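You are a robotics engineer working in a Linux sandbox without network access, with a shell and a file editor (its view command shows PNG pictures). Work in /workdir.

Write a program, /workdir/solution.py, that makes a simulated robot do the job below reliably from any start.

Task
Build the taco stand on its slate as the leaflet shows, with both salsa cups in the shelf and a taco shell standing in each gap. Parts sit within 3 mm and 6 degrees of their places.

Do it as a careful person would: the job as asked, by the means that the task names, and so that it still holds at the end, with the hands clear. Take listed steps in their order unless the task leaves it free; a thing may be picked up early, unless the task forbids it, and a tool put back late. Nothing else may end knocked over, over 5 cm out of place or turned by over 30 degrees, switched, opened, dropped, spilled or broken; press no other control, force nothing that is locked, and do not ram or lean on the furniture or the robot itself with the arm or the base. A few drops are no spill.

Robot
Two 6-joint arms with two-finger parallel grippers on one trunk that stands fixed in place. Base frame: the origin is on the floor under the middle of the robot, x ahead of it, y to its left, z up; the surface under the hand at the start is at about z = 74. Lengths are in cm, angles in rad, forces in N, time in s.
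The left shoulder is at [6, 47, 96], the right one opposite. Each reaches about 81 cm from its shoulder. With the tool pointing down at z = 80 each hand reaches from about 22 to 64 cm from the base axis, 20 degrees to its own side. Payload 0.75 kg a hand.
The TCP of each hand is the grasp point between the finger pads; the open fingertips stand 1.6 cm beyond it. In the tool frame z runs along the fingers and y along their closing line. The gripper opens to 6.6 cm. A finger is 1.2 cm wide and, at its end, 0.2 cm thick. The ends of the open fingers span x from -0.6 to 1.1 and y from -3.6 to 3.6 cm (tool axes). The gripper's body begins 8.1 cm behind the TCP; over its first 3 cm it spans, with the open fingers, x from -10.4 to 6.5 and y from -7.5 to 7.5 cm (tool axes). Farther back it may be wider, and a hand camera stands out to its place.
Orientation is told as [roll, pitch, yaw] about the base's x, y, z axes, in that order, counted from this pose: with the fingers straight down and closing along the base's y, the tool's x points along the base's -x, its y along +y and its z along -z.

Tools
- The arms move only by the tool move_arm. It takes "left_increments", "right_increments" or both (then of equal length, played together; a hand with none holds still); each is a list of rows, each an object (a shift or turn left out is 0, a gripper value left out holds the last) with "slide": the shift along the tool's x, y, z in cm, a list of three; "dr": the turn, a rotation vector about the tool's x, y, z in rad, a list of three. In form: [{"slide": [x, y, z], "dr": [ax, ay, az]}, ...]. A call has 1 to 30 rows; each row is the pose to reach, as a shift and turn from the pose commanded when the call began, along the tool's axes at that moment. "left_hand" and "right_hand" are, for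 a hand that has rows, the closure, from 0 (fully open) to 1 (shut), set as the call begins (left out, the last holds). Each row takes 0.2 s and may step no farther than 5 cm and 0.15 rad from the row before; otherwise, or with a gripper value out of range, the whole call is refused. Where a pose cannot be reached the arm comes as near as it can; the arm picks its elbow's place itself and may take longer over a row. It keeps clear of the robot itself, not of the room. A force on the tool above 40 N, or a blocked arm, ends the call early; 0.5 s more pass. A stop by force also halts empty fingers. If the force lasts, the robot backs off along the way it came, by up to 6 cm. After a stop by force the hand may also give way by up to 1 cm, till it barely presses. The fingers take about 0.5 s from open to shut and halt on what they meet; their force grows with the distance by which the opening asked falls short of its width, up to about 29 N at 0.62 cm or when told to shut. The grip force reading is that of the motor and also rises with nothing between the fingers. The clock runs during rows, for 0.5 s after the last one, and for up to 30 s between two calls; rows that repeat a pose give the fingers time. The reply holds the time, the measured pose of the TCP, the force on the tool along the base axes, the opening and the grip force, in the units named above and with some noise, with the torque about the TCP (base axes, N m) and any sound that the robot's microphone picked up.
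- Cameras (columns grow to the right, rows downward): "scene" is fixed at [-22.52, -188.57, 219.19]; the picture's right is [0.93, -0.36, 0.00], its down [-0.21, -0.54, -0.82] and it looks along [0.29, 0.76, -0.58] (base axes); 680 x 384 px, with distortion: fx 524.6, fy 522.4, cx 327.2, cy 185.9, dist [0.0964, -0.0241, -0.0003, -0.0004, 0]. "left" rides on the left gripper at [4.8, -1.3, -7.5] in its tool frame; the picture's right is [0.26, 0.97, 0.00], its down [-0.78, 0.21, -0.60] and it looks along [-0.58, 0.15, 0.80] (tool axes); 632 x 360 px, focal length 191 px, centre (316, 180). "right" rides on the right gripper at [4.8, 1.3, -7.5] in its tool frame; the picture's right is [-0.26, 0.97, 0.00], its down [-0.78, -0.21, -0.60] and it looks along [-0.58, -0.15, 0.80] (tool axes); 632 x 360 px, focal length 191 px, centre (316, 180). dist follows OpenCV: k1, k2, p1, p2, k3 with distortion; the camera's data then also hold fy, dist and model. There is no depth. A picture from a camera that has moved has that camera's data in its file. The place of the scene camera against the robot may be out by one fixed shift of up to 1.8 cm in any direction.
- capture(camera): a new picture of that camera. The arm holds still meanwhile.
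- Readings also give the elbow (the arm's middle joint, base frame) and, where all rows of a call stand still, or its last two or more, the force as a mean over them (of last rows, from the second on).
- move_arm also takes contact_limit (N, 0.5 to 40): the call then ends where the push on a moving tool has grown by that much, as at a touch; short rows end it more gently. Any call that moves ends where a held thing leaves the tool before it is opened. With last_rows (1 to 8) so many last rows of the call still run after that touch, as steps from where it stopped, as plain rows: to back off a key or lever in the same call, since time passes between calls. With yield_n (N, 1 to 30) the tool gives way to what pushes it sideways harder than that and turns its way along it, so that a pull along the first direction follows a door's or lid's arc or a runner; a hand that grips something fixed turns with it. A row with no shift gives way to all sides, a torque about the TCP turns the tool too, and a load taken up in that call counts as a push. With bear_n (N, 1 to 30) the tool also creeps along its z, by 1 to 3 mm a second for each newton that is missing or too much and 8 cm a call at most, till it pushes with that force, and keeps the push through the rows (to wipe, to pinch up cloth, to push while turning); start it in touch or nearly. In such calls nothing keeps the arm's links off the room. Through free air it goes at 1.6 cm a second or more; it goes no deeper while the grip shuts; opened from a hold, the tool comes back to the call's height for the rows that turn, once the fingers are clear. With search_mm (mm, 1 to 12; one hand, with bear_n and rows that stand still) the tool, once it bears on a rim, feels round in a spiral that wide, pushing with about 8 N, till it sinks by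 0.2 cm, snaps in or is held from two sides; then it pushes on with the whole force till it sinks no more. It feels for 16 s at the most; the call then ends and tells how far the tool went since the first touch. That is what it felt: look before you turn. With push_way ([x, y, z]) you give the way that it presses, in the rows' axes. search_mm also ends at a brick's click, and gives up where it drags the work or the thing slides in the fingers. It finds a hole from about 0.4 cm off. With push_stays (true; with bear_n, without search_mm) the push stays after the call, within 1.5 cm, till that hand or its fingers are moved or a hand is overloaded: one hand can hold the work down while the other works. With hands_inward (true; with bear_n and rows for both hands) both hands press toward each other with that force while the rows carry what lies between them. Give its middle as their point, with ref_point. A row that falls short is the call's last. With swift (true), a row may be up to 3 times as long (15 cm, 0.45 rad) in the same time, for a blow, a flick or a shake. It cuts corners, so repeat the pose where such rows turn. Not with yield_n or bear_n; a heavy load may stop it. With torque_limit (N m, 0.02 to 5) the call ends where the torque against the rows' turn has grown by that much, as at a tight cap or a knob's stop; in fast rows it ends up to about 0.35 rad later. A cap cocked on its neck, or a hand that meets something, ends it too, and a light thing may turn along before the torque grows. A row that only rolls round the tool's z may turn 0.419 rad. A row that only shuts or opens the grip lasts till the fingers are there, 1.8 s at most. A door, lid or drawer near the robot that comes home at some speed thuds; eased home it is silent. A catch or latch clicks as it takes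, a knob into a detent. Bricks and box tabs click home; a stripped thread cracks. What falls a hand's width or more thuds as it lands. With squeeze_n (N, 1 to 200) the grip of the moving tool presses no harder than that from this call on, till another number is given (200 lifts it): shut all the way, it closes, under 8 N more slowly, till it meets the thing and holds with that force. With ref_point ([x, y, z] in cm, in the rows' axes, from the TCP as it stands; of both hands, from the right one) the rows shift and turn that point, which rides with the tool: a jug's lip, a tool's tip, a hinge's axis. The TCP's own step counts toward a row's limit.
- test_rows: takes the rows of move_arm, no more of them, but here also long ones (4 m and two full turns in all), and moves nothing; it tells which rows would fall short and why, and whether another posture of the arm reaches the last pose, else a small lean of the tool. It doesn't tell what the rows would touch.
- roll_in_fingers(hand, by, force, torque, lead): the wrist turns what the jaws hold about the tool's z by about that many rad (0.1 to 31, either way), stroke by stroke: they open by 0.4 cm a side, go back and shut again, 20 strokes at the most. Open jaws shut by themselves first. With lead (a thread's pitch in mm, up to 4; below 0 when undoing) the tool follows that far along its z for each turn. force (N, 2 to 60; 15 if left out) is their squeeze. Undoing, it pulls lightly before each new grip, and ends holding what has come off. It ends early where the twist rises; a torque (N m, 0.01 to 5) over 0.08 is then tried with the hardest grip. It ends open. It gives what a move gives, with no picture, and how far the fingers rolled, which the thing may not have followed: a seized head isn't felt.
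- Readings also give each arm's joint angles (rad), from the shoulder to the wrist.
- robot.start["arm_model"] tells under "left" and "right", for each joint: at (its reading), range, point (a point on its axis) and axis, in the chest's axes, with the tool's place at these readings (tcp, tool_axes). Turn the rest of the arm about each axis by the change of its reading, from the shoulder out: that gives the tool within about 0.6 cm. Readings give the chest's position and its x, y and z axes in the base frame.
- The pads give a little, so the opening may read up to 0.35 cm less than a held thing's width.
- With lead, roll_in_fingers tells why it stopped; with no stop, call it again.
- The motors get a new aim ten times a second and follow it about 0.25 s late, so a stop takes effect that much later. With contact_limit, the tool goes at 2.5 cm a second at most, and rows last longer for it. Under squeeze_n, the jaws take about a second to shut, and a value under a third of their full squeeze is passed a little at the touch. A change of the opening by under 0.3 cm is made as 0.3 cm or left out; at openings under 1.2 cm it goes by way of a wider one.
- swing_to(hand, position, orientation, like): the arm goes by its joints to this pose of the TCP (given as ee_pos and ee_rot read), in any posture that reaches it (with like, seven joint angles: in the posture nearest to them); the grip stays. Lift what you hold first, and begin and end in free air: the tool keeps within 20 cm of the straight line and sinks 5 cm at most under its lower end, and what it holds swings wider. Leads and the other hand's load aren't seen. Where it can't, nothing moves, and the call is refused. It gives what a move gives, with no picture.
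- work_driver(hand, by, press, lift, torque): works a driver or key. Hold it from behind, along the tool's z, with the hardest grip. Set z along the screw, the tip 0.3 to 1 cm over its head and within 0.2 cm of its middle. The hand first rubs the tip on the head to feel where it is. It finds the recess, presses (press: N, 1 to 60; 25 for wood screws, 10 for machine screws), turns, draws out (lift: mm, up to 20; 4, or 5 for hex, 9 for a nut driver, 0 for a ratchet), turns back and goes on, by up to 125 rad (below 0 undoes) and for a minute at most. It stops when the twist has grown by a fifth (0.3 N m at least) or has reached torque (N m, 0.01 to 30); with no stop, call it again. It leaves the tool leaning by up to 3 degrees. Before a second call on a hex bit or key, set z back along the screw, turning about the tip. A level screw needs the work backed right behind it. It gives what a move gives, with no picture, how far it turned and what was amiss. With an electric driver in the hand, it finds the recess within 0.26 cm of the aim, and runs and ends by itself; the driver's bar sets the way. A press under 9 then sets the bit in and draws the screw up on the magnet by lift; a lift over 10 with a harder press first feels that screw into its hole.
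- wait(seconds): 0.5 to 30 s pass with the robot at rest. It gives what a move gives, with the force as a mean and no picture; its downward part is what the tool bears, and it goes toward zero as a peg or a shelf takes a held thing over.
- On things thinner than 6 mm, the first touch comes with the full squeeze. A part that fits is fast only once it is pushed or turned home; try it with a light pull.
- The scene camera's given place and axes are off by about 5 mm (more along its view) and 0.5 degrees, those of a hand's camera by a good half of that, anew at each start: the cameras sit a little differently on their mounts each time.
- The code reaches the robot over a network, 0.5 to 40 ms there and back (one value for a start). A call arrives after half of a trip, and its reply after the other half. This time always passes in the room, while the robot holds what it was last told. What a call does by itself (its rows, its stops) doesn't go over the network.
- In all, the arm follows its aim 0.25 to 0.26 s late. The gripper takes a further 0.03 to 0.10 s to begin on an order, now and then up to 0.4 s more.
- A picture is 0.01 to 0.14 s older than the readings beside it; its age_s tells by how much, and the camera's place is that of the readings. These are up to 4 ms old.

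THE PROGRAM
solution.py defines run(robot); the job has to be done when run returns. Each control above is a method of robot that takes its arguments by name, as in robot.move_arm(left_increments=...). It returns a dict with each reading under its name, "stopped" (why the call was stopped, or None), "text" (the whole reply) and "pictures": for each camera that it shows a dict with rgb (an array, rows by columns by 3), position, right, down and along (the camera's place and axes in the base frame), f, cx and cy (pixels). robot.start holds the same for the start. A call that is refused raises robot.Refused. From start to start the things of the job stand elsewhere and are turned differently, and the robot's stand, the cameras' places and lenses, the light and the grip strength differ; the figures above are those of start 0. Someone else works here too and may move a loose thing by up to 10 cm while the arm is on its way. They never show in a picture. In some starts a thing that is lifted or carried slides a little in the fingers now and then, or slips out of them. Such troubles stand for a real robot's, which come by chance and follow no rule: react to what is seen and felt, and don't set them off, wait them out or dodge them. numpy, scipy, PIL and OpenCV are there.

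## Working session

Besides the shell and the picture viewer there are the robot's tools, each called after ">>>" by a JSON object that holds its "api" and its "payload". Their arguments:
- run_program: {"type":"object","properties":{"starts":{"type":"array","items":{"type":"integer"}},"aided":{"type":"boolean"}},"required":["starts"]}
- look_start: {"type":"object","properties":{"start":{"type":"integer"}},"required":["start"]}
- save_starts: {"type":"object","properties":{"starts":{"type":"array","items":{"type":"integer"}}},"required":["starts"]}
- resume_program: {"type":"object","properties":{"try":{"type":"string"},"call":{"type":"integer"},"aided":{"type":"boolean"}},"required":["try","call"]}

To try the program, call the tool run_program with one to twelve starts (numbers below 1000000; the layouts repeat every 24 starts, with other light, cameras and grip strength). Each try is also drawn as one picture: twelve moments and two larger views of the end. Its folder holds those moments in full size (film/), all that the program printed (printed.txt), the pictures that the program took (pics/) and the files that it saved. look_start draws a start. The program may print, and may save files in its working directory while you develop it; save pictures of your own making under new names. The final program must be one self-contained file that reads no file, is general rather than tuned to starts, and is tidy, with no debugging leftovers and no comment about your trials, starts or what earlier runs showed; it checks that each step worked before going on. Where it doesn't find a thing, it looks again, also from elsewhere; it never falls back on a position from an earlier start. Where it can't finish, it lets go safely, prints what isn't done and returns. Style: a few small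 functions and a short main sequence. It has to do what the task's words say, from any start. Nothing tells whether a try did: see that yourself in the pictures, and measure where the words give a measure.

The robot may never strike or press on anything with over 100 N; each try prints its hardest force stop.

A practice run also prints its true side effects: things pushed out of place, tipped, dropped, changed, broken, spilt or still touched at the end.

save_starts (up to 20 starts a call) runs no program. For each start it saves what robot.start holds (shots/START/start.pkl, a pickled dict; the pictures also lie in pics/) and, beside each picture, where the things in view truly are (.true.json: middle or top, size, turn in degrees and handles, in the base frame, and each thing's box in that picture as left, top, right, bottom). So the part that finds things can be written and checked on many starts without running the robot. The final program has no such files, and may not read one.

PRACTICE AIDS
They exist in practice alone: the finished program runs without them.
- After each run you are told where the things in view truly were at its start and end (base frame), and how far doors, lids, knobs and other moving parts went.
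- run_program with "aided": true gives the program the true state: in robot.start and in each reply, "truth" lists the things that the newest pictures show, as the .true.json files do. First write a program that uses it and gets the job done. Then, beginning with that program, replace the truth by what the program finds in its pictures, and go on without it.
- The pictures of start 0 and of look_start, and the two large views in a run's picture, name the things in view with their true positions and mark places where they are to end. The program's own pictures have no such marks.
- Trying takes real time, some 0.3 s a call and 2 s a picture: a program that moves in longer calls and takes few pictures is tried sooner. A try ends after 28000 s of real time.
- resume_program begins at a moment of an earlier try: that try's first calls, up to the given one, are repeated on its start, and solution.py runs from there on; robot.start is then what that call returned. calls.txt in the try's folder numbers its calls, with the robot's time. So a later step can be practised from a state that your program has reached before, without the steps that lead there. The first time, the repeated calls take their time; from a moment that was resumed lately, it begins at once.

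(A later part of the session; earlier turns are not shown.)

```bash
cd /workdir && ls && ls src && wc -l src/*.py && cat dev.sh && cat devlog.py && cat tl.sh
```

```text
__pycache__
armlib.py
ba14.pkl
bias.py
build.sh
cams14.pkl
col.py
deck.py
dev.sh
devlog.py
dims.py
errm.py
exp1.py
exp2.py
fake.py
fing.py
fing2.py
fit1.py
fit2.py
kin.py
lag.py
lib.py
logs.py
mk.sh
mont.py
ov.py
pics
rp.py
runs
shots
show.py
solution.py
src
start0
sv.py
t1.py
t2.py
t3.py
t4.py
t5.py
t6.py
t7.py
t8.py
t9.py
tl.sh
tmp
tour.py
tour14.pkl
truth.py
vis0.py
a_geometry.py
b_models.py
c_world.py
d_vision.py
e_hand.py
f_find.py
g_plan.py
h_seats.py
i_skills.py
z_main.py
  201 src/a_geometry.py
  165 src/b_models.py
  116 src/c_world.py
  224 src/d_vision.py
  212 src/e_hand.py
  232 src/f_find.py
  200 src/g_plan.py
   11 src/h_seats.py
  217 src/i_skills.py
   17 src/z_main.py
 1595 total
#!/bin/bash
# development build
cd /workdir; cat src/[a-y]_*.py > lib.py; echo -e "\ndef note(*a): pass\ndef dev_views(v): pass\ndef dev_true(f): return ''" >> lib.py
cat src/[a-z]_*.py devlog.py > solution.py; python -m py_compile solution.py


# ================= development wrapper (not part of the final program)
import pickle, time, traceback
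LIMIT = 14
class Recorder:
    def __init__(s, robot):
        s.robot, s.Refused, s.log, s.t0, s.notes, s.views = robot, robot.Refused, [], time.time(), [], []
        s.start = s.last = robot.start; s.truth = robot.start.get('truth'); s.log.append(('start', {}, s.pack(robot.start))); s.now = 0; s.shots = 0; s.fresh = []
    def pack(s, r):
        r = dict(r)
        if r.get('pictures'):
            r['pictures'] = {k: {**p, 'rgb': None} for k, p in r['pictures'].items()}
        return r
    def __getattr__(s, name):
        def call(**kw):
            r = getattr(s.robot, name)(**kw); s.log.append((name, kw, s.pack(r)))
            if r.get('truth'): s.truth = r['truth']
            s.now = r.get('time_s', s.now)
            if name != 'capture': s.last = r; s.fresh = []
            else: s.fresh = s.fresh + (r.get('truth') or [])
            if r.get('stopped'): note('STOPPED', r['stopped'])
            if 'heard' in r.get('text', ''): note('SOUND', [l for l in r['text'].split('\n') if 'heard' in l])
            return r
        return call
REC = None
OFFLINE = False
KIND = {'slate base': 'slate', 'slotted rail': 'rail', 'green divider': 'divider', 'red cup shelf': 'shelf', 'salsa cup': 'cup', 'taco shell': 'shell'}
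def note(*a):
    line = ('[%d %.0fs] ' % (len(REC.log) - 1, REC.now) if REC else '') + ' '.join(' '.join(map(str, a)).split(' '))
    line = line.replace('  ', ' ').replace('  ', ' ').replace('[ ', '[')
    if REC: REC.notes.append(line)
    if OFFLINE or not REC: print(line)
def dev_views(views):
    for k, v in enumerate(views):
        REC.views.append((len(REC.log) - len(views) + k, v.camera, [(t.kind, t.pose(), v.matches[t] and v.matches[t].quality) for t in v.matches], [(h.tool.pose(), h.opening) for h in v.world.hands]))
def dev_true(f):
    S = [t for t in REC.fresh if t['name'] == 'slate base']; P = [t for t in REC.fresh if KIND.get(t['name']) == f.part.kind]
    if not S or not P: return ''
    T = shift(*S[0]['centre'][:2], 74) @ turn('z', S[0]['yaw'] * DEG); T = T @ turn('z', np.pi * (T[1, 0] > 0)) @ f.seat
    mid = apply(f.offset(), f.part.shape.middle)
    t = min(P, key=lambda t: norm(apply(inverse(T), np.array(t['centre'])) - mid)); p = apply(inverse(T), np.array(t['centre']))
    return 'TRUE %s err %s tilt %s' % (p - f.part.shape.middle, mid - p, t['tilt'])
def dev_check(world):
    T = {(t['name'], tuple(t['centre'])) for n, kw, r in REC.log for t in r.get('truth') or []}; out = []
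    for t in world.things:
        c = [norm(apply(t.pose(), t.shape.middle) - p) for n, p in T if KIND.get(n) == t.kind]
        if c: out.append((round(float(min(c)), 1), t.kind))
    return max(out, default='')
_run = run
def run(robot):
    global REC
    np.set_printoptions(precision=2, suppress=True, linewidth=200)
    REC = Recorder(robot)
    try: _run(REC)
    except Exception: print(traceback.format_exc().strip().split('\n')[-1][:200]); note(traceback.format_exc())
    print('calls', len(REC.log), 'wall %.0f sim %.0f' % (time.time() - REC.t0, REC.now), 'done', sum('DONE' in n for n in REC.notes))
    if not OFFLINE:
        with open('log.pkl', 'wb') as f: pickle.dump(REC.log, f)
        with open('views.pkl', 'wb') as f: pickle.dump(REC.views, f)
        with open('notes.txt', 'w') as f: f.write('\n'.join(REC.notes) + '\n')
#!/bin/bash
# tl.sh run n : last n note lines
grep -v '^ \|^$\|Traceback' runs/$1/notes.txt | tail -${2:-8} | cut -c1-${3:-200}
```

```bash
cd /workdir && cat src/a_*.py src/b_*.py src/c_*.py
```

```text
"""Builds the taco stand: rails, dividers, shelf, salsa cups and taco shells.

The hand cameras are matched against models of the parts. One Kalman filter holds the places
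of the parts and the errors of both arms, so every picture refines both. Each part is picked,
passed to the other hand where the reach asks for it, lined up under both cameras, set in,
and checked. Lengths are in cm, angles in rad, poses are 4 x 4 matrices.
"""
from collections import defaultdict, namedtuple
from itertools import islice, product

import cv2
import numpy as np
from scipy.spatial import ConvexHull, cKDTree
from scipy.spatial.transform import Rotation

DEG = np.pi / 180
EYE = np.eye(4)


class Trouble(Exception):
    """A step did not work out."""


# ---------------------------------------------------------------- poses

def shift(x=0.0, y=0.0, z=0.0):
    T = np.eye(4)
    T[:3, 3] = x, y, z
    return T


def turn(axis, angle):
    i, j = {"x": (1, 2), "y": (2, 0), "z": (0, 1)}[axis]
    T = EYE + np.zeros(np.shape(angle) + (1, 1))
    T[..., i, i] = T[..., j, j] = np.cos(angle)
    T[..., j, i] = np.sin(angle)
    T[..., i, j] = -T[..., j, i]
    return T


def pose_of(axes, point):
    T = shift(*point)
    T[:3, :3] = Rotation.from_matrix(axes).as_matrix()
    return T


def inverse(T):
    out = np.eye(4)
    out[:3, :3] = T[:3, :3].T
    out[:3, 3] = -T[:3, :3].T @ T[:3, 3]
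    return out


def apply(T, points):
    return points @ T[:3, :3].T + T[:3, 3]


def from_twist(twist):
    T = shift(*twist[:3])
    T[:3, :3] = cv2.Rodrigues(np.array(twist[3:], float))[0]
    return T


def to_twist(T):
    return np.r_[T[:3, 3], Rotation.from_matrix(T[:3, :3]).as_rotvec()]


def adjoint(T):
    """Takes a twist in the frame T to the frame in which T is given."""
    A = np.zeros((6, 6))
    A[:3, :3] = A[3:, 3:] = T[:3, :3]
    A[:3, 3:] = np.cross(T[:3, 3], T[:3, :3].T).T
    return A


def blend(A, B, share):
    return A @ from_twist(share * to_twist(inverse(A) @ B))


def norm(vectors):
    return np.linalg.norm(vectors, axis=-1)


def unit(vectors):
    return vectors / (norm(vectors)[..., None] + 1e-12)


def angle_between(A, B):
    return norm(to_twist(inverse(A) @ B)[3:])


def distance_between(A, B):
    return norm(A[:3, 3] - B[:3, 3])


def spread(x, y, z, about_x, about_y, about_z):
    """A pose covariance from standard deviations in cm and degrees."""
    return np.diag(np.square([x, y, z, about_x * DEG, about_y * DEG, about_z * DEG]))


# ---------------------------------------------------------------- solids

class Prism:
    """An outline with holes, drawn out along z. Its paint is the brightness of top and side faces,
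    then red and blue against green, all as logarithms of the ratio to the table."""

    def __init__(self, loops, low, high, paint, frame=EYE):
        self.loops = [np.array(loop, float) for loop in loops]
        self.paint, self.frame = np.array(paint), frame
        self.low = np.r_[self.loops[0].min(0) - 1e-3, low]
        self.high = np.r_[self.loops[0].max(0) + 1e-3, high]
        self.corners = np.concatenate(self.loops)
        self.sides = np.concatenate([np.roll(loop, -1, 0) - loop for loop in self.loops])
        self.normals = unit(np.c_[self.sides[:, 1], -self.sides[:, 0], np.zeros(len(self.sides))])

    def edges(self):
        """Rows of: both ends of an edge and the normals of its two faces."""
        count = len(self.corners)
        before = np.concatenate([np.roll(n, 1, 0) for n in np.split(self.normals, np.cumsum(list(map(len, self.loops)))[:-1])])
        a0, b0, a1, b1 = (apply(self.frame, np.c_[xy, np.full(count, z)])
                          for z in (self.low[2], self.high[2]) for xy in (self.corners, self.corners + self.sides))
        side, before, up = (n @ self.frame[:3, :3].T for n in (self.normals, before, np.tile([0, 0, 1.0], (count, 1))))
        return np.concatenate([np.stack(e, 1) for e in ((a0, b0, side, -up), (a1, b1, side, up), (a0, a1, side, before))])

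    def points(self, step):
        """Points on the edges and the flat faces."""
        lines = [np.linspace(a, b, int(norm(b - a) / step) + 2)[:-1] for a, b in self.edges()[:, :2]]
        grid = np.array(list(product(*(np.arange(a + step, b, 1.5 * step) for a, b in zip(self.low[:2], self.high[:2])))))
        inside = [p for p in grid if sum(cv2.pointPolygonTest(loop.astype(np.float32), tuple(p), False) > 0
                                         for loop in self.loops) == 1]
        faces = [apply(self.frame, np.array([[*p, z] for p in inside]).reshape(-1, 3)) for z in (self.low[2], self.high[2])]
        return np.concatenate(lines + faces)

    def hit(self, T, origin, rays):
        """Which rays meet the prism, how far away, and how much the face there looks upward."""
        T = T @ self.frame
        start, rays = apply(inverse(T), origin), rays @ T[:3, :3] + 1e-10
        t0, t1 = (self.low - start) / rays, (self.high - start) / rays
        enter, leave = np.minimum(t0, t1).max(1).clip(0), np.maximum(t0, t1).min(1)
        index = np.flatnonzero(enter < leave)
        if not len(index):
            return index, enter[index], enter[index]
        rays, enter, offset = rays[index], enter[index], self.corners - start[:2]
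        across = rays[:, :1] * self.sides[:, 1] - rays[:, 1:2] * self.sides[:, 0] + 1e-14
        t = (offset[:, 0] * self.sides[:, 1] - offset[:, 1] * self.sides[:, 0]) / across
        along = (offset[:, 0] * rays[:, 1:2] - offset[:, 1] * rays[:, :1]) / across
        crossed = (along >= 0) & (along < 1) & (t > enter[:, None])
        on_cap = crossed.sum(1) % 2 == 1
        t = np.where(crossed, t, np.inf)
        distance = np.where(on_cap, enter, t.min(1))
        upward = np.where(on_cap, -np.sign(rays[:, 2]) * T[2, 2], (self.normals @ T[2, :3])[t.argmin(1)])
        met = distance <= leave[index]
        return index[met], distance[met], upward[met]


class Hull:
    """The convex hull of some corners."""

    def __init__(self, corners):
        self.corners = np.array(corners, float)
        hull = ConvexHull(self.corners)
        self.planes = np.unique(hull.equations.round(6), axis=0)
        pairs = np.unique(np.sort(hull.simplices[:, [0, 1, 1, 2, 0, 2]].reshape(-1, 2)), axis=0)
        self.points = np.concatenate([np.linspace(a, b, int(norm(b - a)) + 2) for a, b in self.corners[pairs]])

    def distance(self, points):
        return (points @ self.planes[:, :3].T + self.planes[:, 3]).max(1)

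    def entry(self, T, origin, rays, margin):
        """How far each ray goes till it meets the hull, grown by the margin."""
        height = self.planes[:, :3] @ apply(inverse(T), origin) + self.planes[:, 3] - margin
        slope = rays @ T[:3, :3] @ self.planes[:, :3].T + 1e-10
        t = -height / slope
        enter, leave = np.where(slope < 0, t, 0).max(1), np.where(slope > 0, t, np.inf).min(1)
        return np.where(enter < leave, enter, np.inf)


def rectangle(half_x, half_y, x=0.0, y=0.0):
    return np.array([[-1, -1], [1, -1], [1, 1], [-1, 1]]) * [half_x, half_y] + [x, y]


def circle(radius, x=0.0):
    angle = np.arange(24) * 15 * DEG
    return np.c_[x + radius * np.cos(angle), radius * np.sin(angle)]


def arch(half_width, foot, top, power=2.0):
    angle = np.linspace(0, np.pi, 25)
    x, z = np.sign(np.cos(angle)) * abs(np.cos(angle)) ** (2 / power), abs(np.sin(angle)) ** (2 / power)
    return list(zip(half_width * x, foot + (top - foot) * z))


def notch(x, half_width, mouth, depth, chamfer):
    """A chamfered slot in an outline: cut upward and run through to the right, or downward and to the left."""
    way = np.sign(depth)
    half = [(half_width + chamfer, mouth), (half_width, mouth + way * chamfer), (half_width, mouth + depth)]
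    return [(x - way * w, z) for w, z in half] + [(x + way * w, z) for w, z in half[::-1]]


def box(xs, ys, zs):
    return list(product(xs, ys, zs))


# ---------------------------------------------------------------- the parts
# Each has its origin in the middle of its foot and x along its length.

TABLE_Z = 74.0
SLATE_TOP, GROOVE_DEPTH, GROOVE_Y = 1.6, 0.8, 2.2
RAIL_TOP, TAB_X, TAB_TOP = 3.4, 10.8, 4.2
SLOTS = -12.9 + 4.6 * np.arange(5)
SLOT_DEPTH = 1.3
HOLE_X = 5.32
SHELL_FOOT, SHELL_HEIGHT, SHELL_LEAN = 0.91, 6.14, 0.126
UPRIGHT = turn("x", 90 * DEG)
WOOD = (-0.7, -1.2, 0.17, -0.25)


def slate_solids():
    grooves = [rectangle(14.1, 0.45, y=y)[::-1] for y in (-GROOVE_Y, GROOVE_Y)]
    return [Prism([rectangle(16, 8.5)] + grooves, 0, SLATE_TOP, (-0.39, -1.4, -0.06, 0.15)),
            Prism([rectangle(15, 4)], 0.1, SLATE_TOP - GROOVE_DEPTH, (-1.5, -1.5, -0.06, 0.15))]


def rail_solids():
    tab = [(TAB_X + 1.2, RAIL_TOP), (TAB_X + 1.2, TAB_TOP - 0.2), (TAB_X + 1.0, TAB_TOP),
           (TAB_X - 1.0, TAB_TOP), (TAB_X - 1.2, TAB_TOP - 0.2), (TAB_X - 1.2, RAIL_TOP)]
    slots = [p for x in SLOTS[::-1] for p in notch(x, 0.35, RAIL_TOP, -SLOT_DEPTH, 0.2)]
    outline = [(-14, 0.2), (-13.8, 0), (13.8, 0), (14, 0.2), (14, RAIL_TOP)] + tab + slots + [(-14, RAIL_TOP)]
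    return [Prism([outline], -0.4, 0.4, (-0.17, -0.85, 0.22, -0.3), UPRIGHT)]


def divider_solids():
    notches = [p for x in (-GROOVE_Y, GROOVE_Y) for p in notch(x, 0.46, 0, SLOT_DEPTH, 0.22)]
    outline = [(-5.6, 0)] + notches + [(5.6, 0)] + arch(5.6, 1.2, 6.8)
    return [Prism([outline], -0.3, 0.3, (-0.5, -1.0, -0.55, -0.32), UPRIGHT)]


def shelf_solids():
    holes = [loop[::-1] for s in (-1, 1) for loop in (rectangle(0.48, 1.26, s * GROOVE_Y), circle(2.1, s * HOLE_X))]
    return [Prism([rectangle(8, 2.8)] + holes, 0, 0.8, (-0.92, -1.5, 0.88, 0.03))]


def cup_solids():
    def ring(outer, inner, low, high, paint):
        return Prism([circle(outer), circle(inner)[::-1]], low, high, paint)
    wall = [ring(outer + 0.13 * k, inner + 0.13 * k, 1.6 * k, 1.6 * (k + 1), paint) for k in range(3)
            for outer, inner, paint in ((1.7, 1.65, (-0.1, -0.1, -0.03, 0.04)), (1.65, 1.49, (-0.4, -0.4, -0.06, 0.12)))]
    return wall + [ring(2.1, 1.85, 4.8, 5, (0.15, 0.05, -0.04, 0.08)), Prism([circle(1.52)], 0, 0.1, (-0.1,) * 2 + (-0.03, 0.04)),
                   Prism([circle(1.48)], 0.1, 0.25, (-1.1, -1.1, -0.04, 0.08))]


def shell_solids():
    paint = (-0.3, -0.68, 0.2, -0.55)
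    wall = [(-6.38, 0), (6.38, 0)] + arch(6.38, 1.3, SHELL_HEIGHT / np.cos(SHELL_LEAN), 1.76)
    stand = shift(y=-SHELL_FOOT) @ turn("x", 90 * DEG + SHELL_LEAN)
    return [Prism([wall], -0.18, 0, paint, turn("z", angle) @ stand) for angle in (0, np.pi)] + [
        Prism([rectangle(6.38, SHELL_FOOT - 0.1)], 0, 0.18, (-0.68, -0.68, 0.2, -0.55))]


def rack_solids(half_x, half_y, bar_x):
    return [Prism([rectangle(half_x, half_y)], 0, 0.6, WOOD)] + [
        Prism([rectangle(0.5, half_y, x)], 0.6, 1.7, WOOD) for x in (-bar_x, bar_x)]


def rest_solids():
    return [Prism([rectangle(0.58, 3.6, x)], 0, 1.2, (-0.4, -1.0, 0.17, -0.25)) for x in (-1, 1)]


def leaflet_solids():
    return [Prism([rectangle(21, 15.1, y=15.1)], -0.4, 0, (0, 0, -0.05, 0.13), turn("x", 61 * DEG))]


class Shape:
    def __init__(self, solids):
        self.solids = solids
        self.edges = np.concatenate([solid.edges() for solid in solids])
        points = np.concatenate([solid.points(0.5) for solid in solids])
        self.points = points[np.unique((points / 0.35).round(), axis=0, return_index=True)[1]]
        self.corners = np.array(box(*zip(points.min(0), points.max(0))))
        self.middle = self.corners.mean(0)
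        self.radius = norm(self.corners[0] - self.middle)
        self.hull = Hull(self.corners)


SHAPES = {kind: Shape(solids) for kind, solids in {
    "slate": slate_solids(), "rail": rail_solids(), "divider": divider_solids(), "shelf": shelf_solids(),
    "cup": cup_solids(), "shell": shell_solids(), "rail rack": rack_solids(9, 3.7, 7.5),
    "divider rack": rack_solids(5, 9.2, 4.1), "shelf rest": rest_solids(), "leaflet": leaflet_solids()}.items()}

COUNTS = {"rail": 2, "divider": 5, "shelf": 1, "cup": 2, "shell": 4}
STOCK = {"rail rack": ("rail", [shift(0, y, 0.6) for y in (-2.1, 2.1)]),
         "divider rack": ("divider", [shift(0, 3.8 * k, 0.6) for k in range(-2, 3)]),
         "shelf rest": ("shelf", [shift(z=1.2)])}


# ---------------------------------------------------------------- the robot

SHOULDERS = {"left": np.array([6, 47, 96.0]), "right": np.array([6, -47, 96.0])}
ELBOW, FOREARM, WRIST_TO_TCP = (5.955, 0, 30), 30.0, 19.97
UPPER_ARM, UPPER_BEND = np.hypot(ELBOW[0], ELBOW[2]), np.arctan2(ELBOW[0], ELBOW[2])
JOINT_LOW = np.array([-2.9, -1.7, UPPER_BEND + 0.24, -2.9, 0.22, -2.9])
JOINT_HIGH = np.array([2.9, 1.17, 2.9, 2.9, 2.1, 2.9])
JOINT_AXES = (2, 1, 1, 2, 1, 2)
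TOOL_DOWN = turn("y", np.pi)
FULL_OPENING = 6.6
FINGER_TIP = np.array([0.33, 0, 1.73])
FINGER_END = box((-0.15, 0.82), (0, 0.24), (1.73,)) + [
    (-2.05, 0.53, -3.6), (1.7, 0.53, -3.6), (-1.7, 2.52, -3.6), (1.9, 2.52, -3.6)]
FINGER = [Hull(FINGER_END), Hull(FINGER_END[4:] + box((-2.6, 2.6), (0.55, 2.55), (-4.8, -5.8)) + box((-1.5, 1.5), (0.55, 2.55), (-8.1,)))]
PALM = [Hull(box((-2.4, 2.4), (-7.5, 7.5), (-8.1, -12.5))), Hull(box((-10.5, -2), (-2.4, 2.4), (-9.5, -15))),
        Hull(box((2, 6.5), (-2.6, 2.6), (-7.6, -11))), Hull(box((-3, 3), (-3.5, 3.5), (-12.5, -23)))]
FOREARM_HULL = Hull(box((-3.5, 3.5), (-3.5, 3.5), (-3, FOREARM)))
DECK = Hull(box((0, 18), (-70, 70), (75, 83.5)))
MOUNTS = {side: turn("z", way * 14.82 * DEG) @ shift(5, 0, -7.4) @ turn("y", -36.65 * DEG) @ turn("z", 90 * DEG)
          for side, way in (("left", -1), ("right", 1))}
FOCAL, CENTRE, PICTURE = 191.2, np.array([315.5, 179.5]), np.array([632, 360])


def link_frames(side, joints):
    """The frame of each link; the last one is the tool's."""
    steps = [shift(*SHOULDERS[side]), EYE, shift(*ELBOW), shift(z=FOREARM), EYE, shift(z=WRIST_TO_TCP)]
    frames = [EYE]
    for step, axis, angle in zip(steps, JOINT_AXES, joints):
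        frames.append(frames[-1] @ step @ turn("xyz"[axis], angle))
    return frames[1:]


def solve_joints(side, tool):
    """The joint angles for one tool pose or many, with a straight arm where it lies too far away."""
    x, y, z = (tool[..., :3, 3] - WRIST_TO_TCP * tool[..., :3, 2] - SHOULDERS[side]).T
    bend = np.arccos(np.clip((x * x + y * y + z * z - UPPER_ARM ** 2 - FOREARM ** 2) / (2 * UPPER_ARM * FOREARM), -1, 1))
    waist = np.arctan2(y, x)
    lift = (np.arctan2(np.hypot(x, y), z) - UPPER_BEND
            - np.arctan2(FOREARM * np.sin(bend), UPPER_ARM + FOREARM * np.cos(bend)))
    M = turn("y", -lift - bend - UPPER_BEND) @ turn("z", -waist) @ tool
    return np.array([waist, lift, bend + UPPER_BEND, np.arctan2(M[..., 1, 2], M[..., 0, 2]),
                     np.arccos(np.clip(M[..., 2, 2], -1, 1)), np.arctan2(M[..., 2, 1], -M[..., 2, 0])]).T


def joint_lags(side, joints):
    """How far the command runs ahead of each joint: to bear the arm's weight, and to beat friction."""
    links = np.array(link_frames(side, joints))
    at, axes = links[:, :3, 3], links[range(6), :3, JOINT_AXES]
    gripper = at[3] + links[5, :3, :3] @ [-0.6, 0, 8]
    moments = [0.775 * at[2] + 0.375 * at[3] + 0.85 * gripper - 2 * at[1], 0.85 * (gripper - at[3])]
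    shoulder, wrist = 0.0981 * np.sum(np.cross(moments, [0, 0, -1]) * axes[[1, 3]], 1)
    return (np.array([0, 0.13 - 0.18 * shoulder, 0, -1.13 * wrist, 0, 0]) * DEG,
            np.array([0.12, 0.56 + 0.08 * shoulder, 0.33, 0.16, 0.14, 0.16]) * DEG)


def finger_frames(opening):
    return [np.diag([1, way, 1, 1.0]) @ shift(y=opening / 2) for way in (1, -1)]


def gripper_hulls(tool, opening):
    return ([(hull, tool @ frame) for frame in finger_frames(opening) for hull in FINGER]
            + [(hull, tool) for hull in PALM])


def tool_reading(reply, side):
    return shift(*reply[side + "_ee_pos"]) @ pose_of(
        Rotation.from_euler("xyz", reply[side + "_ee_rot"]).as_matrix(), (0, 0, 0)) @ TOOL_DOWN


def camera_reading(picture):
    return pose_of(np.c_[picture["right"], picture["down"], picture["along"]], picture["position"])


# ---------------------------------------------------------------- what is known about the room

class Frame:
    """An uncertain pose that rides on a parent frame. It takes six places in the world's covariance."""

    def __init__(self, world, parent, local, doubt):
        self.world, self.block = world, slice(len(world.cov), len(world.cov) + 6)
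        world.cov = np.pad(world.cov, (0, 6))
        world.frames.append(self)
        self.reset(parent, local, doubt)

    def reset(self, parent, local, doubt):
        self.parent, self.local = parent, local
        self.world.cov[self.block] = self.world.cov[:, self.block] = 0
        self.loosen(doubt)

    def attach(self, parent, doubt):
        self.reset(parent, (inverse(parent.pose()) if parent else EYE) @ self.pose(), doubt)

    def loosen(self, doubt):
        self.world.cov[self.block, self.block] += doubt

    def fade(self, keep, doubt):
        self.local = blend(EYE, self.local, keep)
        self.world.cov[self.block] *= keep
        self.world.cov[:, self.block] *= keep
        self.loosen((1 - keep ** 2) * doubt)

    def pose(self):
        return self.parent.pose() @ self.local if self.parent else self.local

    def motions(self):
        return adjoint(self.pose())

    def jacobian(self):
        J = self.parent.jacobian() if self.parent else np.zeros((6, len(self.world.cov)))
        J[:, self.block] = self.motions()
        return J

    def correct(self, step):
        self.local = self.local @ from_twist(step)


class Linkage(Frame):
    """An arm's six joints: what they read, and by how much they truly differ from that."""

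    def __init__(self, world, base, side, doubt):
        super().__init__(world, base, EYE, doubt)
        self.side, self.reading, self.offsets = side, np.zeros(6), np.zeros(6)

    def links(self, joints=None):
        joints = self.reading if joints is None else joints
        return [self.parent.pose() @ frame for frame in link_frames(self.side, joints + self.offsets)]

    def pose(self):
        return self.links()[-1]

    def motions(self):
        links = np.array(self.links())
        axes = links[range(6), :3, JOINT_AXES]
        return np.c_[np.cross(links[:, :3, 3], axes), axes].T

    def correct(self, step):
        self.offsets = self.offsets + step


class Thing(Frame):
    def __init__(self, world, kind, parent, local, doubt):
        super().__init__(world, parent, local, doubt)
        self.kind, self.shape, self.seat = kind, SHAPES[kind], None
        world.things.append(self)

    def body(self):
        return self.shape, self.pose()

    def points(self):
        return apply(self.pose(), self.shape.points)

    def middle(self):
        return apply(self.pose(), self.shape.middle)


class World:
    def __init__(self):
        self.cov, self.frames, self.things, self.hands, self.slate = np.zeros((0, 0)), [], [], [], None

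    def all(self, kind):
        return [thing for thing in self.things if thing.kind == kind]

    def without(self, *things):
        return [thing for thing in self.things if thing not in things]

    def riders(self, support):
        return [thing for thing in self.things if thing.parent is support]

    def forget(self, thing):
        """Gives up what is known of a thing's place, and of a rack that it leaves empty."""
        self.things = self.without(thing)
        if thing.parent in self.things and thing.parent.kind in STOCK and not self.riders(thing.parent):
            self.things = self.without(thing.parent)

    def relation(self, frame, other):
        """How the frame moves against the other one with each unknown, and the covariance of that."""
        G = adjoint(inverse(frame.pose())) @ (frame.jacobian() - other.jacobian())
        return G, G @ self.cov @ G.T

    def absorb(self, G, doubt, twist, information):
        """Kalman update with a relation that was found to be off by the twist."""
        cross = self.cov @ G.T
        step = cross @ np.linalg.solve(doubt, twist)
        self.cov -= cross @ np.linalg.solve(np.eye(6) + information @ doubt, information) @ cross.T
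        self.cov = (self.cov + self.cov.T) / 2
        for frame in self.frames:
            frame.correct(step[frame.block])
```

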